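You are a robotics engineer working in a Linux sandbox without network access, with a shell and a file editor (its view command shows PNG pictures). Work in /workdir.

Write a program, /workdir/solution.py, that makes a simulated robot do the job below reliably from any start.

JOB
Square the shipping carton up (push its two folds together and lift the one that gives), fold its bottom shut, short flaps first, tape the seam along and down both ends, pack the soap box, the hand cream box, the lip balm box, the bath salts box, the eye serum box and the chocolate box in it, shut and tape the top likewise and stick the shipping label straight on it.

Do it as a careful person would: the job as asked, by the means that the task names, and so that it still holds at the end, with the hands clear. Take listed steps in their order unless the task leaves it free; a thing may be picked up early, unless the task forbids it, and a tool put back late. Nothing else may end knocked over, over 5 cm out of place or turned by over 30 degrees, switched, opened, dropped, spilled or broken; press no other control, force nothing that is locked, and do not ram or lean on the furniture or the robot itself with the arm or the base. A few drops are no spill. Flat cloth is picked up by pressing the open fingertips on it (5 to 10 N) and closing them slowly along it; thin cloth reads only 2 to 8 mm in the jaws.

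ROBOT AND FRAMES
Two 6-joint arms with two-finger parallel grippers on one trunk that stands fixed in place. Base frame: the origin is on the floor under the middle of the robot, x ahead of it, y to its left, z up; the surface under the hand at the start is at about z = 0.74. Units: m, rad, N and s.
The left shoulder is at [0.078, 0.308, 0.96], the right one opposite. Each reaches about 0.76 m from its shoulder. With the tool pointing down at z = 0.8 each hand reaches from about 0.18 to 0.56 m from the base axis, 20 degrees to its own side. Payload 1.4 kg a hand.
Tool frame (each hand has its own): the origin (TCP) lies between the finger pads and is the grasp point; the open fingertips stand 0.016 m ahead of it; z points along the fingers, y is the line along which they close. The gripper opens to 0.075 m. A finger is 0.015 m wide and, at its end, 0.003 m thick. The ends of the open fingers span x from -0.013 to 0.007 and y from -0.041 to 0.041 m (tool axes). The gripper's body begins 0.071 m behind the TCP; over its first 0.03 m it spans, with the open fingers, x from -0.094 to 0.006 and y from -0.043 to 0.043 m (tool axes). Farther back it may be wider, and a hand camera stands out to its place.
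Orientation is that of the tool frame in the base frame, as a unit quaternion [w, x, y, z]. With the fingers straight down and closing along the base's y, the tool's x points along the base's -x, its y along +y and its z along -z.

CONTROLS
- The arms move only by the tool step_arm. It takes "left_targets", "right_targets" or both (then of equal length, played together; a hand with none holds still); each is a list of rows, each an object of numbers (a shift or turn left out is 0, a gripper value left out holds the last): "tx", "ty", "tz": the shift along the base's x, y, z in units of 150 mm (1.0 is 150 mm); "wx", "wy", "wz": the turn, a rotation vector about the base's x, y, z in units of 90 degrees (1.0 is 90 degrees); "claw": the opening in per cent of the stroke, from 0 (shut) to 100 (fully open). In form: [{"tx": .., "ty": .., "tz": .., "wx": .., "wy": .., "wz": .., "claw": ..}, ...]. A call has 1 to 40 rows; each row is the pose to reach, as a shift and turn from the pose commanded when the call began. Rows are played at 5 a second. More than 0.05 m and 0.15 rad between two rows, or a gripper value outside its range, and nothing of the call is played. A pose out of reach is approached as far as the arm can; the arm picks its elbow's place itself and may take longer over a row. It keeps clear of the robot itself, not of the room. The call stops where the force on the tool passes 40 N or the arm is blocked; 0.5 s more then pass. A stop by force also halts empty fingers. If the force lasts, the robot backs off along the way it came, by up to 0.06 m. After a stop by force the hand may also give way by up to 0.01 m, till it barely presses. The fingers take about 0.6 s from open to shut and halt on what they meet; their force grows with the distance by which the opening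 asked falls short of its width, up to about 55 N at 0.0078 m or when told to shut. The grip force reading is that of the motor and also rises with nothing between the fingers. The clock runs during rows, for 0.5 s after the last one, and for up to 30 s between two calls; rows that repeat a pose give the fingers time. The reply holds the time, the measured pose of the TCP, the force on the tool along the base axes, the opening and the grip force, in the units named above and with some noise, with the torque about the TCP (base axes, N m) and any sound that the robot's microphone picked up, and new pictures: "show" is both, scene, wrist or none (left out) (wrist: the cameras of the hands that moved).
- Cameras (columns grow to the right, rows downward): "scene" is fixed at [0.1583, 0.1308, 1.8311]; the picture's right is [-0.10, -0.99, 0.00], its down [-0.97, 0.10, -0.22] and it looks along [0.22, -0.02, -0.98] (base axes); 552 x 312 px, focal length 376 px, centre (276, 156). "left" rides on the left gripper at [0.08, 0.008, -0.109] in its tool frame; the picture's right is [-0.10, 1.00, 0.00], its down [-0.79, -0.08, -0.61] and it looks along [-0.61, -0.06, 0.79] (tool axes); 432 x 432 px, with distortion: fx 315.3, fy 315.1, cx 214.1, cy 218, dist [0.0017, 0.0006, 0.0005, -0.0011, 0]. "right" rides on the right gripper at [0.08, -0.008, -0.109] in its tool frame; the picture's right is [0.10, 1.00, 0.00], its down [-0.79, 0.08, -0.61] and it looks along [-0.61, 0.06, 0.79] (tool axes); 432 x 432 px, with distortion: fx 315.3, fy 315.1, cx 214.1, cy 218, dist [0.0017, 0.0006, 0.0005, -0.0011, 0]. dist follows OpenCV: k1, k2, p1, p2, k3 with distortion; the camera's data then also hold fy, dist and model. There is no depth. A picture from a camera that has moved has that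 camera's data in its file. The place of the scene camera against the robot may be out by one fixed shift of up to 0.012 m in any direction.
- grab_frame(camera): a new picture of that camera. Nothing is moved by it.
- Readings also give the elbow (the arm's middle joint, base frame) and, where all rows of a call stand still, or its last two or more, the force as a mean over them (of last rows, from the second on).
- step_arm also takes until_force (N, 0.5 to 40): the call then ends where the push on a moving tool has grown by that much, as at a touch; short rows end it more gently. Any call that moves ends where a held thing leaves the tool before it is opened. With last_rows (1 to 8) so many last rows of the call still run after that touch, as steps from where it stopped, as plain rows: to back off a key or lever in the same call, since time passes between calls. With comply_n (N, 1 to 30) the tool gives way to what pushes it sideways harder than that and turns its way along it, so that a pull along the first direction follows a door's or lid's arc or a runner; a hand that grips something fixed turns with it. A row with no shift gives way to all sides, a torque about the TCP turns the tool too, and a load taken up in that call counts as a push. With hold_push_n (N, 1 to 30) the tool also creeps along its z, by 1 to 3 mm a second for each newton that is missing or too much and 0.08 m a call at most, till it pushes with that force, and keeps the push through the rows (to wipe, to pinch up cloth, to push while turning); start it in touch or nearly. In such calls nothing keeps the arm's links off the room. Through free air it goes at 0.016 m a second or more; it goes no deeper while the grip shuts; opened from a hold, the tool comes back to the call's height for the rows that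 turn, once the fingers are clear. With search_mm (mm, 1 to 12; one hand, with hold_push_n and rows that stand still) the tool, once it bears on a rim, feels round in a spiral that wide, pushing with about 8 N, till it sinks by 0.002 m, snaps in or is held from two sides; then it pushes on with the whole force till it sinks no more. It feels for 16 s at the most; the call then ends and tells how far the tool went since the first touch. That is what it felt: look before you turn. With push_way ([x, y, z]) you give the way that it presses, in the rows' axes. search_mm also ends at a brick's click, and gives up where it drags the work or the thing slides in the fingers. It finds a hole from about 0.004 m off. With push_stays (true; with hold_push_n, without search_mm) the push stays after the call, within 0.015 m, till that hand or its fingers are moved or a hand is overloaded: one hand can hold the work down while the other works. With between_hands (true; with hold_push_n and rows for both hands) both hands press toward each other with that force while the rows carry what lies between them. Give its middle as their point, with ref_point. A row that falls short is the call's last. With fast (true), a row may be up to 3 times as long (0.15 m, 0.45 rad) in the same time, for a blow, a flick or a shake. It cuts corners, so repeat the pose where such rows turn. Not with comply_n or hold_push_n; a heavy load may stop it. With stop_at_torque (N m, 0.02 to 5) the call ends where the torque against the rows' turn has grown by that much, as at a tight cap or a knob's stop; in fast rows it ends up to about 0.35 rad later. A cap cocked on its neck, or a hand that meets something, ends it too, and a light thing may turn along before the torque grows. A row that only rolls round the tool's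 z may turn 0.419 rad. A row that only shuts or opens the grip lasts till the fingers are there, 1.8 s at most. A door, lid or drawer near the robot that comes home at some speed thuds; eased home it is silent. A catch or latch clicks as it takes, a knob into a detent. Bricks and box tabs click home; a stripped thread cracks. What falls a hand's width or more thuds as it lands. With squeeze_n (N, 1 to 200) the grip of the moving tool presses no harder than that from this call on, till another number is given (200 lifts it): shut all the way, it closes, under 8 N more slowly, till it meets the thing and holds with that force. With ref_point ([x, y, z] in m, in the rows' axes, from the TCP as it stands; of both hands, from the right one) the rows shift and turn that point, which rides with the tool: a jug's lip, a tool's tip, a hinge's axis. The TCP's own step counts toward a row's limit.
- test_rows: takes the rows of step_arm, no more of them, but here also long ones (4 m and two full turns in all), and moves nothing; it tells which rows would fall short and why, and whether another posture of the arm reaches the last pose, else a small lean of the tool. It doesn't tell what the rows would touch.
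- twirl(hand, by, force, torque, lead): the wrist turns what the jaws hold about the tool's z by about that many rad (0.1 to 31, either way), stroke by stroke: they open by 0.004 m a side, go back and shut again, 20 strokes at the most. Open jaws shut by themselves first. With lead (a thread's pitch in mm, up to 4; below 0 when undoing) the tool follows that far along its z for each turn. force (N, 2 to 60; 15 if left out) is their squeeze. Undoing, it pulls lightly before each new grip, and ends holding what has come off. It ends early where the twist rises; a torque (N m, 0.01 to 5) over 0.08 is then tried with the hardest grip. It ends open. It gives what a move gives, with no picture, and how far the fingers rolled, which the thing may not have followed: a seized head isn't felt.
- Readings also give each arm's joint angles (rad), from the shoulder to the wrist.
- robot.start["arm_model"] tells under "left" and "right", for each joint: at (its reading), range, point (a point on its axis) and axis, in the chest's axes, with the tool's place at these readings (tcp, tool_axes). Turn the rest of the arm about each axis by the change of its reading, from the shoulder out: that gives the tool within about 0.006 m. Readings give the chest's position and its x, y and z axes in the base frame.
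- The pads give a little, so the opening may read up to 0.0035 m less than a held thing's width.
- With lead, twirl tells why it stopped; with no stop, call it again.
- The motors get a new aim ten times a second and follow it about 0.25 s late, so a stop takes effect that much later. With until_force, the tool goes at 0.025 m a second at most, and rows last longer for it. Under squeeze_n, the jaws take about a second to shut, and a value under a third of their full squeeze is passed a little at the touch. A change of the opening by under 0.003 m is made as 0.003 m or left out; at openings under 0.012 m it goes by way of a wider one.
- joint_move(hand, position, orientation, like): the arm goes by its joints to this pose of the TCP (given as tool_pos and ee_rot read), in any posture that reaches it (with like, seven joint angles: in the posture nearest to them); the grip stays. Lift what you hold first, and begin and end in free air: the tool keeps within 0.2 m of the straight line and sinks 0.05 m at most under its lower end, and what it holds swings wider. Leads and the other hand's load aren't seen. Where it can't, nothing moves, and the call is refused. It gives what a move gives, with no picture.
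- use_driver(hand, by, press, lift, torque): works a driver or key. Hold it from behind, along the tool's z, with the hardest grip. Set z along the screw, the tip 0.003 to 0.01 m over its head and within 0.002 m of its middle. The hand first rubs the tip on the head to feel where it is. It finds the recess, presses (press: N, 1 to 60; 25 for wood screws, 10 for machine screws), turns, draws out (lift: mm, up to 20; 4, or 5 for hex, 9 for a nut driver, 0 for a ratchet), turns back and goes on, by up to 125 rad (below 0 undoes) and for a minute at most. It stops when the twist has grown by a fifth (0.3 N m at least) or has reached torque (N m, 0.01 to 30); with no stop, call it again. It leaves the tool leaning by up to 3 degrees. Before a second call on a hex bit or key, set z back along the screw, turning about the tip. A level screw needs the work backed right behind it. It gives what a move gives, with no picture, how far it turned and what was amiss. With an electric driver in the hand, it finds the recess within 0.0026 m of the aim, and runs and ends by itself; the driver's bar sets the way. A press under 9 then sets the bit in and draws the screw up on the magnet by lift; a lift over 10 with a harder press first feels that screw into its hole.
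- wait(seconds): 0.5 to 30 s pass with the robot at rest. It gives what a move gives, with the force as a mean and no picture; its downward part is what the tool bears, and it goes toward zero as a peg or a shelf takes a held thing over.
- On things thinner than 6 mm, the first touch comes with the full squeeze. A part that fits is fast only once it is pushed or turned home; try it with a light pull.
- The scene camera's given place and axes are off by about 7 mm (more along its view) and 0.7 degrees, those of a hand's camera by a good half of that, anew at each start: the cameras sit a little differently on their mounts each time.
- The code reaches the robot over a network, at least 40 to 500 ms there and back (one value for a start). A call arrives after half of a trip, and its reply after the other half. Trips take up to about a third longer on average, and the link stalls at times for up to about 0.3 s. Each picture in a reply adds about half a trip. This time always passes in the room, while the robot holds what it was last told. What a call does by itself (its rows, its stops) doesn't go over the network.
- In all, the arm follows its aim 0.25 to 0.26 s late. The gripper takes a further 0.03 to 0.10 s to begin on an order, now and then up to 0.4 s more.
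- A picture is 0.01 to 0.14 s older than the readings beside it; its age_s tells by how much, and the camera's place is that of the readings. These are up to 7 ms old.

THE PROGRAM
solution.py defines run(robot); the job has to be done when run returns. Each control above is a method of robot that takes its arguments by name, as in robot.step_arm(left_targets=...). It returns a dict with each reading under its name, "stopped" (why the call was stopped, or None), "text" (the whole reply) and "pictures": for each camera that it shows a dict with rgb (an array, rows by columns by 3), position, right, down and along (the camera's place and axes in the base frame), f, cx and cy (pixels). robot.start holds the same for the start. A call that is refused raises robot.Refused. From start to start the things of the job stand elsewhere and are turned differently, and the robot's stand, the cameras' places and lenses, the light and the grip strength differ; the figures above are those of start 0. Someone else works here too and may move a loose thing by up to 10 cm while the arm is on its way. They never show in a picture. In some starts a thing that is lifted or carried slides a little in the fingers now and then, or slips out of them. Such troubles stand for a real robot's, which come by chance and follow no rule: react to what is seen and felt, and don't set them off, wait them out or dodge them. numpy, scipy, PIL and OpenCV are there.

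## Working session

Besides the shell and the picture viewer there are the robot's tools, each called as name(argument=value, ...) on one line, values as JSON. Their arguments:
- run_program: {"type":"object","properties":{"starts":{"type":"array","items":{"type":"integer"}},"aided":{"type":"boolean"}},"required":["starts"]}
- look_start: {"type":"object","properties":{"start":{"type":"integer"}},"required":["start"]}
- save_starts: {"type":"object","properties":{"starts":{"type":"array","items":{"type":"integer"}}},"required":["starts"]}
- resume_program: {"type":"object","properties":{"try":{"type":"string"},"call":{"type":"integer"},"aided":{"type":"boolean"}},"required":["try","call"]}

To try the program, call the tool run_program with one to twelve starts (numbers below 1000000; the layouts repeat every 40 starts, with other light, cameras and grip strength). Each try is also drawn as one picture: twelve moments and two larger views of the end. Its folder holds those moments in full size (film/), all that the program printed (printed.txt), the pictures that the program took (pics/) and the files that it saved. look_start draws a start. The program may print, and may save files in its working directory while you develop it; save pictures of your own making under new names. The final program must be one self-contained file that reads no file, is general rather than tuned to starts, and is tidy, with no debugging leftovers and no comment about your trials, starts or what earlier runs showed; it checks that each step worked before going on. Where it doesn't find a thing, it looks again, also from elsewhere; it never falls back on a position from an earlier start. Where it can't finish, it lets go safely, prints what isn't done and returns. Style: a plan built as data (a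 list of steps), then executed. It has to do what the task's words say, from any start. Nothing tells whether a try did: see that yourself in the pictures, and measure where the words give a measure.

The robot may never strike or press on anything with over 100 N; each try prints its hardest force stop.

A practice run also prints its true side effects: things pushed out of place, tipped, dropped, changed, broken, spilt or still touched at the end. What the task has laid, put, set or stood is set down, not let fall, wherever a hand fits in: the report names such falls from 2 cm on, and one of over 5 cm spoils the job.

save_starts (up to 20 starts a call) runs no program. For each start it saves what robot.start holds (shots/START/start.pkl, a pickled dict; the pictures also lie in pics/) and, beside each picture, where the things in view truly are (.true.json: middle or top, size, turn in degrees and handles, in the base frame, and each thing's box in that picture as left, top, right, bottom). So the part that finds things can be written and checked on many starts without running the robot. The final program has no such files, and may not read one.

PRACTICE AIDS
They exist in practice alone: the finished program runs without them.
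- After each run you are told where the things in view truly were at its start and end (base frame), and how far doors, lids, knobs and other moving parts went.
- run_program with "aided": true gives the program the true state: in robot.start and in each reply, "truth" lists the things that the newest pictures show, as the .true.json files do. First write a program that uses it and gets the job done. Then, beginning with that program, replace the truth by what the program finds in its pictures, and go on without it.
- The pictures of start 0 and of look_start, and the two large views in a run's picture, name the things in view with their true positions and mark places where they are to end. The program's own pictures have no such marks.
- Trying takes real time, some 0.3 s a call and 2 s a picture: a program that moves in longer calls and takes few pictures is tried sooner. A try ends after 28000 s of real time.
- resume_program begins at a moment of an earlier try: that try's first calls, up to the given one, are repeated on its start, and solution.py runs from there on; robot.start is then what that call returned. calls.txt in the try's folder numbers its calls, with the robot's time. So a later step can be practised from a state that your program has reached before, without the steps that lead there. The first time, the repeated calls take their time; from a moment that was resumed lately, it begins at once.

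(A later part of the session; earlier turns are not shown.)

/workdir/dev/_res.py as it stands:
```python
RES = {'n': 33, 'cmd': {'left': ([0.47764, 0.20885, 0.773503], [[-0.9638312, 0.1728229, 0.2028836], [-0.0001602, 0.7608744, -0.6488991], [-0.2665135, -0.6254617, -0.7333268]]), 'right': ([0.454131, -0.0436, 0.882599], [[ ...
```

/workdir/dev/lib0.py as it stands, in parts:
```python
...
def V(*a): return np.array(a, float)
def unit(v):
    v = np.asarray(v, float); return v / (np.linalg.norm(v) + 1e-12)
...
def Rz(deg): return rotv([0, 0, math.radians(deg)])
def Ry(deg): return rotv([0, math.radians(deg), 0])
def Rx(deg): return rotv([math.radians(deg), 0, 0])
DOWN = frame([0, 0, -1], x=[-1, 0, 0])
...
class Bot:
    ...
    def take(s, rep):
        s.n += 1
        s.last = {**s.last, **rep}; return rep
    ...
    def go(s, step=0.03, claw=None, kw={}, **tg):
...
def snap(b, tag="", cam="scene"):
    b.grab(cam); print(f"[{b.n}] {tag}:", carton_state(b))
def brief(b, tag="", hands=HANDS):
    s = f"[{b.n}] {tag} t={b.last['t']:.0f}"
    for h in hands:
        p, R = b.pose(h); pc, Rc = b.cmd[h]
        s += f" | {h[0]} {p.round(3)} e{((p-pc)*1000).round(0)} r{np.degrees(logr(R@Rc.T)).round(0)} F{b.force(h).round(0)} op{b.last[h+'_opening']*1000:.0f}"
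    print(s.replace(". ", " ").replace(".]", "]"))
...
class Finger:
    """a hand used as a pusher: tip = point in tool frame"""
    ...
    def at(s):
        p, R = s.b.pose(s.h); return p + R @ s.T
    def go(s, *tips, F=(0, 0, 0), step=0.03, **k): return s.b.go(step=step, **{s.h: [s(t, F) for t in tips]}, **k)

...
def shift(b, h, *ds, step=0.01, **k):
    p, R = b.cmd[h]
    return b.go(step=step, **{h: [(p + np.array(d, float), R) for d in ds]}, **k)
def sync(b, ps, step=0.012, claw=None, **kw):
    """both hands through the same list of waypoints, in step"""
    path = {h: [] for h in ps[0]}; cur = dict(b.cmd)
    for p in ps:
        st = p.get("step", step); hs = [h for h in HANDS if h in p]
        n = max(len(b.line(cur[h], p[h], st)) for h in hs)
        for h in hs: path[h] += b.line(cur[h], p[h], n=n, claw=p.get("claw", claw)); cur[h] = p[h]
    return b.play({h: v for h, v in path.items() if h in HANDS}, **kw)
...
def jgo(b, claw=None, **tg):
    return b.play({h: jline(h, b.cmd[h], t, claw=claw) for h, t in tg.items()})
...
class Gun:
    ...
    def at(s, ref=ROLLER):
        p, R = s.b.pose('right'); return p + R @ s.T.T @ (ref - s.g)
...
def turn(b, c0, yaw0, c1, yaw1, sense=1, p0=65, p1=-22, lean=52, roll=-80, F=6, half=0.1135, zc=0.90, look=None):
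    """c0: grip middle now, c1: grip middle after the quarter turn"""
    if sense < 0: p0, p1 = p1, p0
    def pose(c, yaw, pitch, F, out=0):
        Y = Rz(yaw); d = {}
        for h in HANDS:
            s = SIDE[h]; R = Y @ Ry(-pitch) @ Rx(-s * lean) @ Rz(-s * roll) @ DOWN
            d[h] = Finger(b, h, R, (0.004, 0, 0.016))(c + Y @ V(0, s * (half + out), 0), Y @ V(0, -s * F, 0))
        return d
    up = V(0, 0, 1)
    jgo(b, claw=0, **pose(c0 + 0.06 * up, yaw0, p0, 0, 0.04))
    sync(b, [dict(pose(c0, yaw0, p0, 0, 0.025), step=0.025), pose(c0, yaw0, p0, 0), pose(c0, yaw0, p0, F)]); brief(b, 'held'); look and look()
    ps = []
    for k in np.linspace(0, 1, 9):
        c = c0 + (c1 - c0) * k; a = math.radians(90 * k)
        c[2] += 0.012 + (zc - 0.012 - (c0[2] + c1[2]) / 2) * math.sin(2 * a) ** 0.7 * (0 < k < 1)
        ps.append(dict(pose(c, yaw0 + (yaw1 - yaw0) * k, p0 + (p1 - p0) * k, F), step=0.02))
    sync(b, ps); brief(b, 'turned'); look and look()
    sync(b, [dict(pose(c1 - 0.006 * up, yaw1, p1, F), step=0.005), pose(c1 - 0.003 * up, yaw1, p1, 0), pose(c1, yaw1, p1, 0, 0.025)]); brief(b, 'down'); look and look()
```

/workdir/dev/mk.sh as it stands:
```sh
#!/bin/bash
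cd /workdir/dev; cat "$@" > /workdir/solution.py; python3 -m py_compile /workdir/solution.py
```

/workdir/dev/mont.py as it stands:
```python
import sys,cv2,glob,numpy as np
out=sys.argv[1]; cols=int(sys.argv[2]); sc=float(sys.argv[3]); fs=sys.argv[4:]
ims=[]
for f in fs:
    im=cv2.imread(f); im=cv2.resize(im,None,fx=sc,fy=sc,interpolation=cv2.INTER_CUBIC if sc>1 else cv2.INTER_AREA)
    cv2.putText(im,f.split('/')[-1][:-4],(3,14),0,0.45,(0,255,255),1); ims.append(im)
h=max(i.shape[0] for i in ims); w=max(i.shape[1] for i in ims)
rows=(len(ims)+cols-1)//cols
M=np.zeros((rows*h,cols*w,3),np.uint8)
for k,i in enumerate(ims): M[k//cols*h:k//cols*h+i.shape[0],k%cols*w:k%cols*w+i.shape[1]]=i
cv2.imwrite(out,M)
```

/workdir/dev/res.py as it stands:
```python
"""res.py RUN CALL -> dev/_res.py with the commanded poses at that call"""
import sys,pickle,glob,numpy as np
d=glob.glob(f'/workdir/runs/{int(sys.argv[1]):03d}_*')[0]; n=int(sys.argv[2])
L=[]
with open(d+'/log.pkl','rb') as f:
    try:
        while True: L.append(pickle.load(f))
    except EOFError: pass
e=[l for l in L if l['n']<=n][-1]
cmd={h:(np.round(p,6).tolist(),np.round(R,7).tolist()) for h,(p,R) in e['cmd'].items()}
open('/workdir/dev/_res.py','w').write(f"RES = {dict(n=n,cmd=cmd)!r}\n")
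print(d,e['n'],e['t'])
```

resume_program(try="019_start13", call=33, aided=true)

```text
start 13: the program ran to its end; ended at 58 s after 12 calls; force stops 0; side effects: none; picture: runs/027_start13/film.png
truly, at the start (base frame, m): shipping carton middle [0.485, 0.11, 0.742], turned -90.0 degrees; soap box middle [0.39, 0.31, 0.754], turned -86.0 degrees; shipping carton inside top [0.443, 0.11, 0.818], turned -90.0 degrees; hand cream box middle [0.39, 0.405, 0.755], turned -95.0 degrees; lip balm box middle [0.512, 0.31, 0.752], turned -93.0 degrees; bath salts box middle [0.512, 0.405, 0.756], turned -84.0 degrees; eye serum box middle [0.634, 0.31, 0.756], turned -88.0 degrees; chocolate box middle [0.634, 0.405, 0.751], turned -94.0 degrees; shipping label middle [0.47, -0.41, 0.815], turned -90.0 degrees; shipping carton back bottom flap middle [0.399, -0.04, 0.751], turned to 0.0 degrees (shut 90.0, open 0.0); shipping carton front bottom flap middle [0.399, 0.11, 0.742], turned to 0.0 degrees (shut 90.0, open 0.0); shipping carton left bottom flap middle [0.403, 0.145, 0.748], turned to 0.0 degrees (shut 90.0, open 0.0); shipping carton back wall middle [0.485, -0.04, 0.751], turned to 178.0 degrees (shut 90.0, open 0.0); shipping carton left wall middle [0.485, 0.145, 0.748], turned to 2.0 degrees (shut 90.0, open 0.0); shipping carton back top flap middle [0.571, -0.04, 0.751], turned to 0.0 degrees (shut 90.0, open 0.0); shipping carton front top flap middle [0.571, 0.11, 0.742], turned to 0.0 degrees (shut 90.0, open 0.0)
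truly, at the end (base frame, m): shipping carton middle [0.474, 0.092, 0.742], turned -95.0 degrees; soap box middle [0.39, 0.31, 0.754], turned -86.0 degrees; hand cream box middle [0.39, 0.405, 0.755], turned -95.0 degrees; lip balm box middle [0.512, 0.31, 0.752], turned -93.0 degrees; bath salts box middle [0.512, 0.405, 0.756], turned -84.0 degrees; eye serum box middle [0.634, 0.31, 0.756], turned -88.0 degrees; chocolate box middle [0.634, 0.405, 0.751], turned -94.0 degrees; shipping label middle [0.47, -0.41, 0.815], turned -90.0 degrees; shipping carton left wall middle [0.48, 0.158, 0.805], turned to 53.4 degrees (shut 90.0, open 0.0); shipping carton right wall middle [0.459, -0.064, 0.803], turned to 53.4 degrees (shut 90.0, open 0.0); shipping carton left bottom flap middle [0.398, 0.166, 0.805], turned to 0.0 degrees (shut 90.0, open 0.0); shipping carton left top flap middle [0.562, 0.15, 0.805], turned to 1.4 degrees (shut 90.0, open 0.0); shipping carton back wall middle [0.465, 0.003, 0.866], turned to 126.6 degrees (shut 90.0, open 0.0); shipping carton right top flap middle [0.541, -0.071, 0.803], turned to -0.0 degrees (shut 90.0, open 0.0); shipping carton right bottom flap middle [0.377, -0.056, 0.803], turned to 0.2 degrees (shut 90.0, open 0.0); shipping carton back top flap middle [0.551, -0.005, 0.866], turned to 0.0 degrees (shut 90.0, open 0.0)
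truly, parts that move: shipping carton back bottom flap turns from 90 (shut) to 0 (open) degrees: 0 at the start, 0 to 0 on the way, 0 at the end; shipping carton front bottom flap turns from 90 (shut) to 0 (open) degrees: 0 at the start, 0 to 1.2 on the way, 1.2 at the end; shipping carton left bottom flap turns from 90 (shut) to 0 (open) degrees: 0 at the start, 0 to 0 on the way, 0 at the end; shipping carton back wall turns from 90 (shut) to 0 (open) degrees: 178 at the start, 98.8 to 178 on the way, 126.6 at the end; shipping carton left wall turns from 90 (shut) to 0 (open) degrees: 2 at the start, 2 to 81.2 on the way, 53.4 at the end; shipping carton back top flap turns from 90 (shut) to 0 (open) degrees: 0 at the start, 0 to 0 on the way, 0 at the end; shipping carton front top flap turns from 90 (shut) to 0 (open) degrees: 0 at the start, 0 to 0 on the way, 0 at the end; shipping carton right wall turns from 90 (shut) to 0 (open) degrees: 81.2 at the start, 53.4 to 81.2 on the way, 53.4 at the end
[34]  t=42 | l [0.478 0.214 0.771] e[ 0  6 -3] r[1 0 1] F[-0  1 -1] op0 | r [ 0.454 -0.069  0.885] e[-1 -0 -2] r[-1  0 -0] F[0 1 1] op0
[35] : C[0.474, 0.092, 0.742] yaw -95.0 tilt 0 Bb=0 Bw=110.4 Lb=0 Lt=1.4 Lw=69.6 Rb=0.2 Rt=-0 Rw=69.6
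[36]  t=43 | l [0.478 0.214 0.771] e[ 0  5 -3] r[1 0 1] F[ 0  1 -0] op0 | r [ 0.455 -0.093  0.89 ] e[ 1  0 -2] r[-0  0 -0] F[1 2 0] op0
[37] : C[0.474, 0.092, 0.742] yaw -95.0 tilt 0 Bb=0 Bw=124.1 Lb=0 Lt=1.4 Lw=55.9 Rb=0.2 Rt=-0 Rw=55.9
[38]  t=44 | l [0.478 0.214 0.771] e[ 0  5 -3] r[1 0 1] F[-0  0 -0] op0 | r [ 0.454 -0.119  0.895] e[-0 -1 -2] r[-0  0 -0] F[-1  0 -1] op0
[39] : C[0.474, 0.092, 0.742] yaw -95.0 tilt 0 Bw=126.6 Fb=1.2 Lb=0 Lt=1.4 Lw=53.4 Rb=0.2 Rt=-0 Rw=53.4
[41] : C[0.474, 0.092, 0.742] yaw -95.0 tilt 0 Bw=126.6 Fb=1.2 Lb=0 Lt=1.4 Lw=53.4 Rb=0.2 Rt=-0 Rw=53.4
[43] : C[0.474, 0.092, 0.742] yaw -95.0 tilt 0 Bt=0 Bw=126.6 Lb=0 Lt=1.4 Lw=53.4 Rb=0.2 Rt=-0 Rw=53.4
[45] : C[0.474, 0.092, 0.742] yaw -95.0 tilt 0 Bt=0 Bw=126.6 Lb=0 Lt=1.4 Lw=53.4 Rb=0.2 Rt=-0 Rw=53.4
```

```bash
cd /workdir/dev
python3 res.py 27 45; cat > e14.py <<'E'
def run(robot):
    b = Bot(robot); Y = Rz(-5); c = V(0.474, 0.092, 0.7435)
    P = lambda x, y, z: c + Y @ V(x, y, z)
    L = Finger(b, 'left', Y @ Rz(-20) @ Ry(-50) @ Rz(-80) @ DOWN)
    b.go(left=(V(0.36, 0.30, 0.93), None))
    jgo(b, left=L(P(-0.17, -0.03, 0.06))); L.go(P(-0.108, -0.04, 0.015)); L.go(P(-0.108, -0.04, 0), F=(0, 0, -15), step=0.005); brief(b, 'hold', ['left']); snap(b)
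    R = Finger(b, 'right', DOWN)
    def pose(th, F, out=0):
        a = math.radians(th); n = Y @ V(0, math.sin(a), math.cos(a))
        return R(P(0, -0.11 - 0.115 * math.cos(a), 0.115 * math.sin(a)) - n * (0.004 + out), F * n, R=Y @ Ry(-25) @ Rx(np.interp(th, [53, 90, 150], [55, 35, 10])) @ DOWN)
    b.go(right=(b.cmd['right'][0] + V(0, -0.03, 0), None))
    b.go(right=[pose(53, 0, 0.03), pose(53, 0)])
    last = 53
    for top, w in ((115, 8), (135, 0), (150, 0), (150, 8)):
        b.go(right=[pose(t, 4) for t in np.linspace(last, top, 6)], step=0.015)
        if w: b.take(robot.wait(seconds=w))
        brief(b, top, ['right']); snap(b)
        b.go(right=[pose(t, 0) for t in np.linspace(top, 50, 6)], step=0.02); snap(b); last = 50
E
./mk.sh _res.py lib0.py e14.py
```

```text
/workdir/runs/027_start13 42 46.7
```

resume_program(try="027_start13", call=45, aided=true)

```text
start 13: the program ran to its end; ended at 120 s after 25 calls; force stops 0; side effects: order box front bottom is still touched; picture: runs/028_start13/film.png
truly, at the start (base frame, m): shipping carton middle [0.485, 0.11, 0.742], turned -90.0 degrees; soap box middle [0.39, 0.31, 0.754], turned -86.0 degrees; shipping carton inside top [0.443, 0.11, 0.818], turned -90.0 degrees; hand cream box middle [0.39, 0.405, 0.755], turned -95.0 degrees; lip balm box middle [0.512, 0.31, 0.752], turned -93.0 degrees; bath salts box middle [0.512, 0.405, 0.756], turned -84.0 degrees; eye serum box middle [0.634, 0.31, 0.756], turned -88.0 degrees; chocolate box middle [0.634, 0.405, 0.751], turned -94.0 degrees; shipping label middle [0.47, -0.41, 0.815], turned -90.0 degrees; shipping carton back bottom flap middle [0.399, -0.04, 0.751], turned to 0.0 degrees (shut 90.0, open 0.0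); shipping carton front bottom flap middle [0.399, 0.11, 0.742], turned to 0.0 degrees (shut 90.0, open 0.0); shipping carton left bottom flap middle [0.403, 0.145, 0.748], turned to 0.0 degrees (shut 90.0, open 0.0); shipping carton back wall middle [0.485, -0.04, 0.751], turned to 178.0 degrees (shut 90.0, open 0.0); shipping carton left wall middle [0.485, 0.145, 0.748], turned to 2.0 degrees (shut 90.0, open 0.0); shipping carton back top flap middle [0.571, -0.04, 0.751], turned to 0.0 degrees (shut 90.0, open 0.0); shipping carton front top flap middle [0.571, 0.11, 0.742], turned to 0.0 degrees (shut 90.0, open 0.0)
truly, at the end (base frame, m): shipping carton middle [0.471, 0.064, 0.742], turned -83.0 degrees; soap box middle [0.39, 0.31, 0.754], turned -86.0 degrees; shipping carton inside top [0.429, 0.059, 0.818], turned -83.0 degrees; hand cream box middle [0.39, 0.405, 0.755], turned -95.0 degrees; lip balm box middle [0.512, 0.31, 0.752], turned -93.0 degrees; bath salts box middle [0.512, 0.405, 0.756], turned -84.0 degrees; eye serum box middle [0.634, 0.31, 0.756], turned -88.0 degrees; chocolate box middle [0.634, 0.405, 0.751], turned -94.0 degrees; shipping label middle [0.47, -0.41, 0.815], turned -90.0 degrees; shipping carton front bottom flap middle [0.385, 0.054, 0.742], turned to -0.1 degrees (shut 90.0, open 0.0); shipping carton left bottom flap middle [0.384, 0.098, 0.778], turned to -1.3 degrees (shut 90.0, open 0.0); shipping carton back wall middle [0.486, -0.07, 0.81], turned to 154.6 degrees (shut 90.0, open 0.0); shipping carton back bottom flap middle [0.401, -0.08, 0.81], turned to 0.0 degrees (shut 90.0, open 0.0); shipping carton right wall middle [0.491, -0.113, 0.774], turned to 25.4 degrees (shut 90.0, open 0.0); shipping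 carton left wall middle [0.466, 0.107, 0.778], turned to 25.4 degrees (shut 90.0, open 0.0); shipping carton back top flap middle [0.572, -0.06, 0.81], turned to 0.0 degrees (shut 90.0, open 0.0)
truly, parts that move: shipping carton back bottom flap turns from 90 (shut) to 0 (open) degrees: 0 at the start, 0 to 0 on the way, 0 at the end; shipping carton front bottom flap turns from 90 (shut) to 0 (open) degrees: 0 at the start, -0.1 to 1.2 on the way, -0.1 at the end; shipping carton left bottom flap turns from 90 (shut) to 0 (open) degrees: 0 at the start, -4 to 1.4 on the way, -1.3 at the end; shipping carton back wall turns from 90 (shut) to 0 (open) degrees: 178 at the start, 98.8 to 178 on the way, 154.6 at the end; shipping carton left wall turns from 90 (shut) to 0 (open) degrees: 2 at the start, 2 to 81.2 on the way, 25.4 at the end; shipping carton back top flap turns from 90 (shut) to 0 (open) degrees: 0 at the start, 0 to 0 on the way, 0 at the end; shipping carton front top flap turns from 90 (shut) to 0 (open) degrees: 0 at the start, 0 to 0 on the way, 0 at the end; shipping carton right wall turns from 90 (shut) to 0 (open) degrees: 81.2 at the start, 24.9 to 81.2 on the way, 25.4 at the end
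[49] hold t=70 | l [0.344 0.072 0.754] e[ 47 -41  60] r[ -9 -16   1] F[-8  2 24] op0
[50] : C[0.469, 0.063, 0.742] yaw -84.0 tilt 0 Bb=0 Bw=145.5 Fb=-0.1 Lb=1.4 Lw=34.5 Rb=0.2 Rw=34.5
[54] 115 t=85 | r [0.458 0.038 0.868] e[1 1 3] r[ 0 -1  0] F[-0 -1  0] op0
[55] : C[0.47, 0.064, 0.742] yaw -83.0 tilt 0 Bb=0 Bt=0 Bw=155 Fb=-0.1 Lb=-0.3 Lt=1.3 Lw=25
[57] : C[0.47, 0.064, 0.742] yaw -83.0 tilt 0 Bb=0 Bw=155 Fb=-0.1 Lb=-0.3 Lw=25 Rb=0.2 Rw=25
[58] 135 t=92 | r [0.458 0.067 0.837] e[ 1 -0  3] r[ 0 -0 -0] F[ 1 -0  0] op0
[59] : C[0.47, 0.064, 0.742] yaw -83.0 tilt 0 Bb=0 Bw=151.8 Fb=-0.1 Ft=0 Lb=-0.3 Lt=1.3 Lw=28.2
[61] : C[0.47, 0.064, 0.742] yaw -83.0 tilt 0 Bb=0 Bw=151.8 Fb=-0.1 Lb=-0.3 Lw=28.2 Rb=0.2 Rw=28.2
[62] 150 t=99 | r [0.46  0.082 0.815] e[ 3 -1  9] r[ 0 -1 -0] F[-4 -4 -0] op0
[63] : C[0.47, 0.064, 0.742] yaw -83.0 tilt 0 Bb=0 Bw=158.3 Fb=-0.1 Ft=0 Lb=-3.8 Lt=1.2 Lw=21.7
[65] : C[0.47, 0.064, 0.742] yaw -83.0 tilt 0 Bb=0 Bw=152.7 Fb=-0.1 Lb=-1.3 Lw=27.3 Rb=0.2 Rw=27.3
[67] 150 t=116 | r [0.461 0.083 0.814] e[ 4 -0  8] r[ 1 -1  0] F[-1 -2  0] op0
[68] : C[0.471, 0.064, 0.742] yaw -83.0 tilt 0 Bb=0 Bw=158.5 Fb=-0.1 Ft=0 Lb=-4 Lt=1.2 Lw=21.5
[70] : C[0.471, 0.064, 0.742] yaw -83.0 tilt 0 Bb=0 Bw=154.6 Fb=-0.1 Lb=-1.3 Lw=25.4 Rb=0.2 Rw=25.4
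```

```bash
cd /workdir/dev; python3 res.py 19 24; cat > e14.py <<'E'
def run(robot):
    b = Bot(robot)
    cx, yb = 0.48, -0.003
    L = Finger(b, 'left', DOWN); R = Finger(b, 'right', DOWN)
    def pose(al, be, F):
        a, c = math.radians(al), math.radians(be)
        A = V(cx, yb + 0.003 + 0.22 * math.cos(a), 0.7455 + 0.22 * math.sin(a))
        C = V(cx, yb - 0.147 * math.cos(c) - 0.005, 0.742 + 0.147 * math.sin(c))
        d = unit(C - A)
        return dict(left=L(A, F * d, R=Ry(-15 - al * 0.3) @ Rx(-35 - max(0, be - 80) * 0.4) @ DOWN), right=R(C, -F * d, R=Ry(-20 - al * 0.3) @ Rx(-6 + al * 0.8) @ DOWN))
    def seq(*ss):
        sync(b, [pose(*s) for s in ss]); brief(b, ss[-1]); snap(b, f'{np.linalg.norm(L.at() * 0 + b.pose("left")[0] + 0.016 * b.pose("left")[1][:, 2] - b.pose("right")[0] - 0.016 * b.pose("right")[1][:, 2]):.3f}')
    seq((15, 58, 6), (30, 60, 5))
    seq((38, 78, 5))
    seq((42, 93, 5))
    seq((40, 110, 5))
    seq((42, 93, 2), (38, 78, 2))
    seq((34, 68, 1.5))
    seq((30, 60, 1.5))
    seq((15, 60, 1.5), (0, 70, 1))
    shift(b, 'right', (0, -0.08, -0.02)); snap(b)
E
./mk.sh _res.py lib0.py e14.py
```

```text
/workdir/runs/019_start13 23 21.7
```

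resume_program(try="019_start13", call=24, aided=true)

```text
start 13: the program ran to its end; ended at 40 s after 18 calls; force stops 0; side effects: none; picture: runs/029_start13/film.png
truly, at the start (base frame, m): shipping carton middle [0.485, 0.11, 0.742], turned -90.0 degrees; soap box middle [0.39, 0.31, 0.754], turned -86.0 degrees; shipping carton inside top [0.443, 0.11, 0.818], turned -90.0 degrees; hand cream box middle [0.39, 0.405, 0.755], turned -95.0 degrees; lip balm box middle [0.512, 0.31, 0.752], turned -93.0 degrees; bath salts box middle [0.512, 0.405, 0.756], turned -84.0 degrees; eye serum box middle [0.634, 0.31, 0.756], turned -88.0 degrees; chocolate box middle [0.634, 0.405, 0.751], turned -94.0 degrees; shipping label middle [0.47, -0.41, 0.815], turned -90.0 degrees; shipping carton back bottom flap middle [0.399, -0.04, 0.751], turned to 0.0 degrees (shut 90.0, open 0.0); shipping carton front bottom flap middle [0.399, 0.11, 0.742], turned to 0.0 degrees (shut 90.0, open 0.0); shipping carton left bottom flap middle [0.403, 0.145, 0.748], turned to 0.0 degrees (shut 90.0, open 0.0); shipping carton back wall middle [0.485, -0.04, 0.751], turned to 178.0 degrees (shut 90.0, open 0.0); shipping carton left wall middle [0.485, 0.145, 0.748], turned to 2.0 degrees (shut 90.0, open 0.0); shipping carton back top flap middle [0.571, -0.04, 0.751], turned to 0.0 degrees (shut 90.0, open 0.0); shipping carton front top flap middle [0.571, 0.11, 0.742], turned to 0.0 degrees (shut 90.0, open 0.0)
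truly, at the end (base frame, m): shipping carton middle [0.482, 0.087, 0.742], turned -89.0 degrees; soap box middle [0.39, 0.31, 0.754], turned -86.0 degrees; hand cream box middle [0.39, 0.405, 0.755], turned -95.0 degrees; lip balm box middle [0.512, 0.31, 0.752], turned -93.0 degrees; bath salts box middle [0.512, 0.405, 0.756], turned -84.0 degrees; eye serum box middle [0.634, 0.31, 0.756], turned -88.0 degrees; chocolate box middle [0.634, 0.405, 0.751], turned -94.0 degrees; shipping label middle [0.47, -0.41, 0.815], turned -90.0 degrees; shipping carton left wall middle [0.48, 0.183, 0.817], turned to 77.4 degrees (shut 90.0, open 0.0); shipping carton left bottom flap middle [0.398, 0.181, 0.817], turned to 0.0 degrees (shut 90.0, open 0.0); shipping carton right wall middle [0.484, -0.041, 0.817], turned to 77.4 degrees (shut 90.0, open 0.0); shipping carton left top flap middle [0.563, 0.184, 0.817], turned to 0.0 degrees (shut 90.0, open 0.0); shipping carton right bottom flap middle [0.401, -0.042, 0.816], turned to 0.2 degrees (shut 90.0, open 0.0); shipping carton right top flap middle [0.566, -0.04, 0.816], turned to -0.0 degrees (shut 90.0, open 0.0); shipping carton front bottom flap middle [0.396, 0.086, 0.742], turned to 0.0 degrees (shut 90.0, open 0.0); blue tape gun middle [0.509, -0.253, 0.769], turned 5.0 degrees
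truly, parts that move: shipping carton back bottom flap turns from 90 (shut) to 0 (open) degrees: 0 at the start, 0 to 0 on the way, 0 at the end; shipping carton front bottom flap turns from 90 (shut) to 0 (open) degrees: 0 at the start, 0 to 0.1 on the way, 0 at the end; shipping carton left bottom flap turns from 90 (shut) to 0 (open) degrees: 0 at the start, 0 to 0 on the way, 0 at the end; shipping carton back wall turns from 90 (shut) to 0 (open) degrees: 178 at the start, 45 to 178 on the way, 102.6 at the end; shipping carton left wall turns from 90 (shut) to 0 (open) degrees: 2 at the start, 2 to 135 on the way, 77.4 at the end; shipping carton back top flap turns from 90 (shut) to 0 (open) degrees: 0 at the start, 0 to 0 on the way, 0 at the end; shipping carton front top flap turns from 90 (shut) to 0 (open) degrees: 0 at the start, 0 to 0 on the way, 0 at the end; shipping carton right wall turns from 90 (shut) to 0 (open) degrees: 14.4 at the start, 14.4 to 135 on the way, 77.4 at the end
[25] (30, 60, 5) t=24 | l [0.473 0.192 0.868] e[ 4 14 -7] r[ 2 -0  2] F[3 4 1] op0 | r [ 0.476 -0.07   0.893] e[  5 -10   0] r[-2 -1 -2] F[ 1 -0  2] op0
[26] 0.247: C[0.483, 0.088, 0.798] yaw -89.0 tilt 31 Bb=0 Bw=83.8 Fb=0.1 Lb=0 Lt=0 Lw=96.2 Rb=0.2 Rw=96.2
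[27] (38, 78, 5) t=26 | l [0.47  0.17  0.894] e[ 1  9 -7] r[2 0 1] F[ 4  1 -1] op0 | r [ 0.47  -0.029  0.905] e[  1 -10  -6] r[-2  1 -2] F[-3 -3 -1] op0
[28] 0.182: C[0.48, 0.075, 0.811] yaw -88.0 tilt 39 Bb=0 Bt=0 Bw=57 Fb=0.1 Lb=0 Lt=0 Lw=123 Rb=0.2 Rt=-0 Rw=123
[29] (42, 93, 5) t=27 | l [0.469 0.168 0.9  ] e[  2  14 -10] r[3 1 2] F[-0  4 -2] op0 | r [ 0.47  -0     0.907] e[  2 -20  -9] r[-3  1 -2] F[-2 -5 -1] op0
[30] 0.150: C[0.481, 0.075, 0.814] yaw -87.0 tilt 41 Bb=0 Bt=0 Bw=45 Fb=0.1 Lb=0 Lt=0 Lw=135 Rb=0.2 Rt=-0 Rw=135
[31] (40, 110, 5) t=29 | l [0.476 0.191 0.886] e[  9  28 -17] r[ 6 -0  4] F[-1  6 -1] op0 | r [0.478 0.026 0.901] e[  9 -39  -9] r[-6  0 -4] F[ -4 -10   3] op0
[32] 0.148: C[0.487, 0.093, 0.808] yaw -88.0 tilt 37 Bb=0 Bt=0 Bw=45 Fb=0.1 Lb=0 Lt=0 Lw=135 Rb=0.2 Rt=-0 Rw=135
[33] (38, 78, 2) t=32 | l [0.474 0.178 0.894] e[ 2  4 -2] r[ 1 -0  0] F[1 2 1] op0 | r [ 0.472 -0.036  0.899] e[ 1 -2 -4] r[-1  0 -0] F[ 0  0 -1] op0
[34] 0.197: C[0.484, 0.082, 0.81] yaw -91.0 tilt 39 Bb=0 Bt=0 Bw=62.3 Fb=0.1 Lb=0 Lt=0 Lw=117.7 Rb=0.2 Rt=-0 Rw=117.7
[35] (34, 68, 1.5) t=33 | l [0.473 0.187 0.88 ] e[ 0  2 -3] r[ 1 -0  0] F[-1 -0 -1] op0 | r [ 0.472 -0.059  0.892] e[-0  2 -2] r[-0  0 -0] F[ 2  0 -2] op0
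[36] 0.230: C[0.483, 0.084, 0.804] yaw -90.0 tilt 34 Bb=0 Bw=75.6 Lb=0 Lt=0 Lw=104.4 Rb=0.2 Rt=-0 Rw=104.4
[37] (30, 60, 1.5) t=34 | l [0.472 0.194 0.866] e[-1  1 -4] r[1 0 0] F[-0  0 -0] op0 | r [ 0.474 -0.077  0.886] e[1 1 1] r[ 0 -0 -0] F[1 1 0] op0
[38] 0.257: C[0.483, 0.087, 0.796] yaw -90.0 tilt 30 Bb=0 Bw=85.8 Fb=0.1 Lb=0 Lt=0 Lw=94.2 Rb=0.2 Rw=94.2
[39] (0, 70, 1) t=37 | l [0.474 0.224 0.762] e[-2 -1  1] r[0 0 0] F[-3 -0  0] op0 | r [ 0.476 -0.053  0.894] e[ 1 -2  0] r[ 0 -0  0] F[-1 -2 -0] op0
[40] 0.299: C[0.482, 0.087, 0.742] yaw -89.0 tilt 0 Bb=0 Bw=102.6 Lb=0 Lt=0 Lw=77.4 Rb=0.2 Rt=-0 Rw=77.4
[42] : C[0.482, 0.087, 0.742] yaw -89.0 tilt 0 Bw=102.6 Fb=0 Lb=0 Lt=0 Lw=77.4 Rb=0.2 Rw=77.4
```

```bash
cd /workdir/dev
python3 res.py 29 30; python3 - <<'E'
s=open('e14.py').read()
i=s.index("    seq((15, 58, 6)")
s=s[:i]+'''    b.take(robot.wait(seconds=30))
    seq((42, 93, 2), (38, 78, 2), (30, 60, 1.5), (15, 60, 1.5), (0, 70, 1))
    shift(b, 'right', (0, -0.08, -0.02)); snap(b)
'''
open('e15.py','w').write(s)
E
./mk.sh _res.py lib0.py e15.py
```

```text
/workdir/runs/029_start13 29 27.4
```

resume_program(try="029_start13", call=30, aided=true)

```text
start 13: the program ran to its end; ended at 66 s after 5 calls; force stops 0; side effects: none; picture: runs/030_start13/film.png
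truly, at the start (base frame, m): shipping carton middle [0.485, 0.11, 0.742], turned -90.0 degrees; soap box middle [0.39, 0.31, 0.754], turned -86.0 degrees; shipping carton inside top [0.443, 0.11, 0.818], turned -90.0 degrees; hand cream box middle [0.39, 0.405, 0.755], turned -95.0 degrees; lip balm box middle [0.512, 0.31, 0.752], turned -93.0 degrees; bath salts box middle [0.512, 0.405, 0.756], turned -84.0 degrees; eye serum box middle [0.634, 0.31, 0.756], turned -88.0 degrees; chocolate box middle [0.634, 0.405, 0.751], turned -94.0 degrees; shipping label middle [0.47, -0.41, 0.815], turned -90.0 degrees; shipping carton back bottom flap middle [0.399, -0.04, 0.751], turned to 0.0 degrees (shut 90.0, open 0.0); shipping carton front bottom flap middle [0.399, 0.11, 0.742], turned to 0.0 degrees (shut 90.0, open 0.0); shipping carton left bottom flap middle [0.403, 0.145, 0.748], turned to 0.0 degrees (shut 90.0, open 0.0); shipping carton back wall middle [0.485, -0.04, 0.751], turned to 178.0 degrees (shut 90.0, open 0.0); shipping carton left wall middle [0.485, 0.145, 0.748], turned to 2.0 degrees (shut 90.0, open 0.0); shipping carton back top flap middle [0.571, -0.04, 0.751], turned to 0.0 degrees (shut 90.0, open 0.0); shipping carton front top flap middle [0.571, 0.11, 0.742], turned to 0.0 degrees (shut 90.0, open 0.0)
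truly, at the end (base frame, m): shipping carton middle [0.483, 0.083, 0.742], turned -90.0 degrees; soap box middle [0.39, 0.31, 0.754], turned -86.0 degrees; hand cream box middle [0.39, 0.405, 0.755], turned -95.0 degrees; lip balm box middle [0.512, 0.31, 0.752], turned -93.0 degrees; bath salts box middle [0.512, 0.405, 0.756], turned -84.0 degrees; eye serum box middle [0.634, 0.31, 0.756], turned -88.0 degrees; chocolate box middle [0.634, 0.405, 0.751], turned -94.0 degrees; shipping label middle [0.47, -0.41, 0.815], turned -90.0 degrees; shipping carton left wall middle [0.482, 0.183, 0.818], turned to 80.5 degrees (shut 90.0, open 0.0); shipping carton left bottom flap middle [0.4, 0.182, 0.818], turned to 0.0 degrees (shut 90.0, open 0.0); shipping carton right wall middle [0.484, -0.041, 0.817], turned to 80.5 degrees (shut 90.0, open 0.0); shipping carton left top flap middle [0.565, 0.183, 0.818], turned to 0.0 degrees (shut 90.0, open 0.0); shipping carton right bottom flap middle [0.402, -0.042, 0.817], turned to 0.2 degrees (shut 90.0, open 0.0); shipping carton right top flap middle [0.566, -0.04, 0.817], turned to -0.0 degrees (shut 90.0, open 0.0); shipping carton front bottom flap middle [0.397, 0.082, 0.742], turned to 0.0 degrees (shut 90.0, open 0.0); blue tape gun middle [0.509, -0.253, 0.769], turned 5.0 degrees
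truly, parts that move: shipping carton back bottom flap turns from 90 (shut) to 0 (open) degrees: 0 at the start, 0 to 0 on the way, 0 at the end; shipping carton front bottom flap turns from 90 (shut) to 0 (open) degrees: 0 at the start, 0 to 0.1 on the way, 0 at the end; shipping carton left bottom flap turns from 90 (shut) to 0 (open) degrees: 0 at the start, 0 to 0 on the way, 0 at the end; shipping carton back wall turns from 90 (shut) to 0 (open) degrees: 178 at the start, 45 to 178 on the way, 99.5 at the end; shipping carton left wall turns from 90 (shut) to 0 (open) degrees: 2 at the start, 2 to 135 on the way, 80.5 at the end; shipping carton back top flap turns from 90 (shut) to 0 (open) degrees: 0 at the start, 0 to 0 on the way, 0 at the end; shipping carton front top flap turns from 90 (shut) to 0 (open) degrees: 0 at the start, 0 to 0 on the way, 0 at the end; shipping carton right wall turns from 90 (shut) to 0 (open) degrees: 61.3 at the start, 61.3 to 135 on the way, 80.5 at the end
[32] (0, 70, 1) t=63 | l [0.474 0.223 0.762] e[-2 -2  2] r[ 0  0 -0] F[-2 -1  1] op0 | r [ 0.473 -0.052  0.895] e[-2 -1  1] r[ 0 -0 -0] F[-2 -2  0] op0
[33] 0.296: C[0.483, 0.083, 0.742] yaw -90.0 tilt 0 Bb=0 Bw=99.5 Lb=0 Lt=0 Lw=80.5 Rb=0.2 Rt=-0 Rw=80.5
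[35] : C[0.483, 0.083, 0.742] yaw -90.0 tilt 0 Fb=0 Lb=0 Lt=0 Lw=80.5 Rb=0.2 Rt=-0 Rw=80.5
```

```bash
cd /workdir/dev; python3 res.py 30 35; python3 - <<'E'
s=open('lib0.py').read()
s=s.replace("    jgo(b, claw=0, **pose(c0 + 0.06 * up, yaw0, p0, 0, 0.04))\n","    sync(b, [pose(c0 + 0.05 * up, yaw0, p0, 0, 0.07)], step=0.03, claw=0)\n")
open('lib0.py','w').write(s)
E
cat > e13.py <<'E'
def run(robot):
    b = Bot(robot)
    shift(b, 'left', (0, 0.02, 0.03), (0, 0.05, 0.1), step=0.03)
    c0 = V(0.483, 0.083, 0.742) + V(0, -0.075 * math.cos(math.radians(80.5)), 0.085)
    turn(b, c0, 0, V(0.42, 0.04, 0.863), 0, look=lambda: snap(b))
E
./mk.sh _res.py lib0.py e13.py
```

```text
/workdir/runs/030_start13 34 65.4
```

resume_program(try="030_start13", call=35, aided=true)

```text
start 13: the program ran to its end; ended at 79 s after 8 calls; force stops 0; side effects: none; picture: runs/031_start13/film.png
truly, at the start (base frame, m): shipping carton middle [0.485, 0.11, 0.742], turned -90.0 degrees; soap box middle [0.39, 0.31, 0.754], turned -86.0 degrees; shipping carton inside top [0.443, 0.11, 0.818], turned -90.0 degrees; hand cream box middle [0.39, 0.405, 0.755], turned -95.0 degrees; lip balm box middle [0.512, 0.31, 0.752], turned -93.0 degrees; bath salts box middle [0.512, 0.405, 0.756], turned -84.0 degrees; eye serum box middle [0.634, 0.31, 0.756], turned -88.0 degrees; chocolate box middle [0.634, 0.405, 0.751], turned -94.0 degrees; shipping label middle [0.47, -0.41, 0.815], turned -90.0 degrees; shipping carton back bottom flap middle [0.399, -0.04, 0.751], turned to 0.0 degrees (shut 90.0, open 0.0); shipping carton front bottom flap middle [0.399, 0.11, 0.742], turned to 0.0 degrees (shut 90.0, open 0.0); shipping carton left bottom flap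 middle [0.403, 0.145, 0.748], turned to 0.0 degrees (shut 90.0, open 0.0); shipping carton back wall middle [0.485, -0.04, 0.751], turned to 178.0 degrees (shut 90.0, open 0.0); shipping carton left wall middle [0.485, 0.145, 0.748], turned to 2.0 degrees (shut 90.0, open 0.0); shipping carton back top flap middle [0.571, -0.04, 0.751], turned to 0.0 degrees (shut 90.0, open 0.0); shipping carton front top flap middle [0.571, 0.11, 0.742], turned to 0.0 degrees (shut 90.0, open 0.0)
truly, at the end (base frame, m): shipping carton middle [0.434, 0.014, 0.864], turned -41.0 degrees; soap box middle [0.39, 0.31, 0.754], turned -86.0 degrees; shipping carton inside top [0.484, 0.072, 0.906], turned -41.0 degrees; hand cream box middle [0.39, 0.405, 0.755], turned -95.0 degrees; bath salts box middle [0.512, 0.405, 0.756], turned -84.0 degrees; chocolate box middle [0.634, 0.405, 0.751], turned -94.0 degrees; shipping label middle [0.47, -0.41, 0.815], turned -90.0 degrees; shipping carton left wall middle [0.417, 0.125, 0.864], turned to 69.6 degrees (shut 90.0, open 0.0); shipping carton left bottom flap middle [0.417, 0.125, 0.946], turned to 0.0 degrees (shut 90.0, open 0.0); shipping carton left top flap middle [0.417, 0.125, 0.782], turned to 0.0 degrees (shut 90.0, open 0.0); shipping carton front bottom flap middle [0.434, 0.014, 0.95], turned to 0.0 degrees (shut 90.0, open 0.0); shipping carton front top flap middle [0.434, 0.014, 0.778], turned to 1.1 degrees (shut 90.0, open 0.0); shipping carton back wall middle [0.567, 0.089, 0.864], turned to 110.4 degrees (shut 90.0, open 0.0); shipping carton right wall middle [0.585, -0.022, 0.864], turned to 69.6 degrees (shut 90.0, open 0.0); shipping carton back bottom flap middle [0.567, 0.089, 0.95], turned to 0.0 degrees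 (shut 90.0, open 0.0); shipping carton back top flap middle [0.567, 0.089, 0.778], turned to 0.2 degrees (shut 90.0, open 0.0)
truly, parts that move: shipping carton back bottom flap turns from 90 (shut) to 0 (open) degrees: 0 at the start, 0 to 0 on the way, 0 at the end; shipping carton front bottom flap turns from 90 (shut) to 0 (open) degrees: 0 at the start, 0 to 0.1 on the way, 0 at the end; shipping carton left bottom flap turns from 90 (shut) to 0 (open) degrees: 0 at the start, 0 to 0 on the way, 0 at the end; shipping carton back wall turns from 90 (shut) to 0 (open) degrees: 178 at the start, 45 to 178 on the way, 110.4 at the end; shipping carton left wall turns from 90 (shut) to 0 (open) degrees: 2 at the start, 2 to 135 on the way, 69.6 at the end; shipping carton back top flap turns from 90 (shut) to 0 (open) degrees: 0 at the start, 0 to 0.2 on the way, 0.2 at the end; shipping carton front top flap turns from 90 (shut) to 0 (open) degrees: 0 at the start, 0 to 1.1 on the way, 1.1 at the end; shipping carton right wall turns from 90 (shut) to 0 (open) degrees: 135 at the start, 69.6 to 135 on the way, 69.6 at the end
[38] held t=72 | l [0.476 0.198 0.833] e[10 16  1] r[ 1 -1  3] F[-0  5  1] op0 | r [ 0.474 -0.055  0.831] e[  9 -14  -6] r[-1  1 -3] F[ 1 -5 -2] op0
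[39] : C[0.483, 0.084, 0.742] yaw -89.0 tilt 0 Bb=0 Bt=0 Bw=100.7 Lb=0 Lt=0 Lw=79.3 Rb=0.2 Rt=-0 Rw=79.3
[40] turned t=77 | l [0.423 0.156 0.888] e[1 1 0] r[-0 -1  0] F[-3 -1  1] op0 | r [ 0.419 -0.075  0.888] e[-1  1 -0] r[-0 -0  0] F[-2  0  1] op0
[41] : C[0.434, 0.014, 0.864] yaw -41.0 tilt 90 Bb=0 Bw=110.4 Fb=0 Ft=1.1 Lb=0 Lt=0 Lw=69.6 Rb=0.2 Rw=69.6
[42] down t=79 | l [0.424 0.193 0.87 ] e[ 1 -1  1] r[-0 -0  0] F[-1 -1  0] op0 | r [ 0.422 -0.114  0.871] e[-1 -0  2] r[ 0 -0  0] F[1 1 0] op0
[43] : C[0.434, 0.014, 0.864] yaw -41.0 tilt 90 Bb=0 Bt=0.2 Bw=110.4 Fb=0 Ft=1.1 Lb=0 Lt=0 Lw=69.6 Rw=69.6
```

```bash
cd /workdir; python3 dev/mont.py pics/m.png 2 1.3 $(ls runs/031*/pics/*_scene.png | tail -3) $(ls runs/031*/film/*.png | sed -n '8p'); ls runs/031*/film
```

```text
00_27s.png
01_58s.png
02_58s.png
03_65s.png
04_65s.png
05_72s.png
06_72s.png
07_73s.png
08_77s.png
09_79s.png
10_79s.png
11_79s.png
```

View /workdir/pics/m.png

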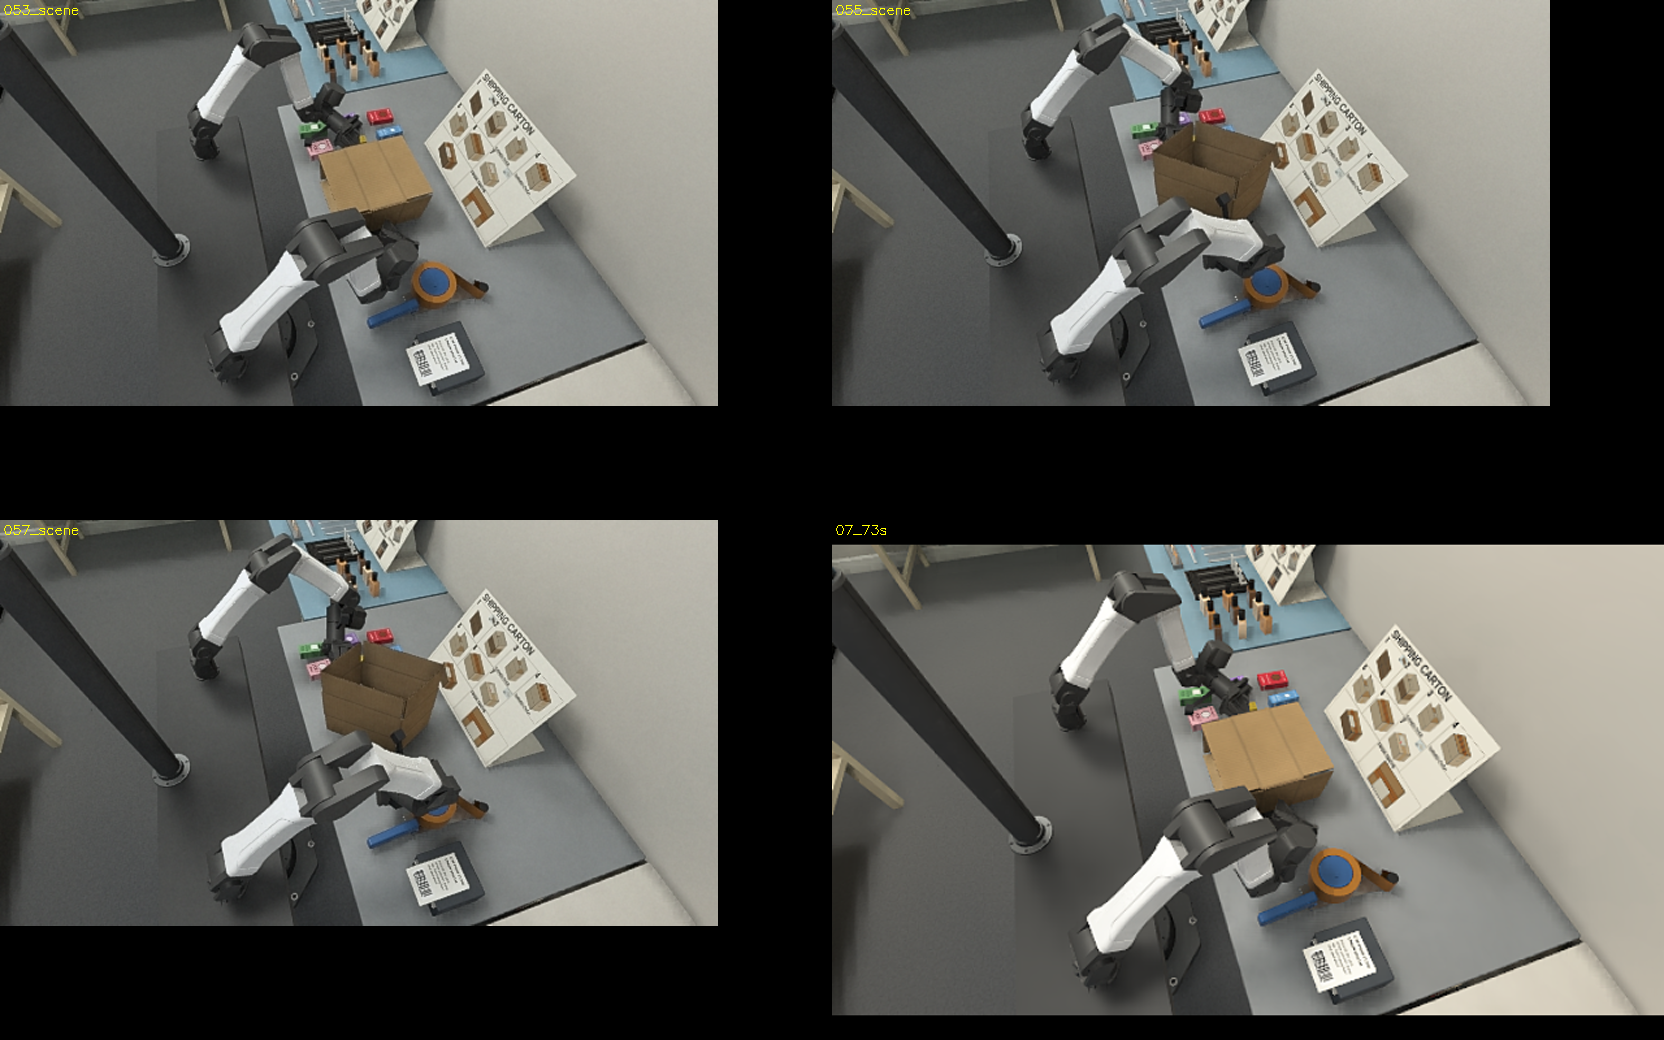

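```bash
cd /workdir/dev; python3 - <<'E'
s=open('lib0.py').read()
s=s.replace("    sync(b, ps); brief(b, 'turned'); look and look()\n","    for pp in ([ps] if not look else [ps[:2], ps[2:4], ps[4:6], ps[6:8], ps[8:]]): sync(b, pp); brief(b, 'turned'); look and look()\n")
open('lib0.py','w').write(s)
E
sed -i 's/look=lambda/F=8, zc=0.91, look=lambda/' e13.py; ./mk.sh _res.py lib0.py e13.py
```

```text
(no output)
```

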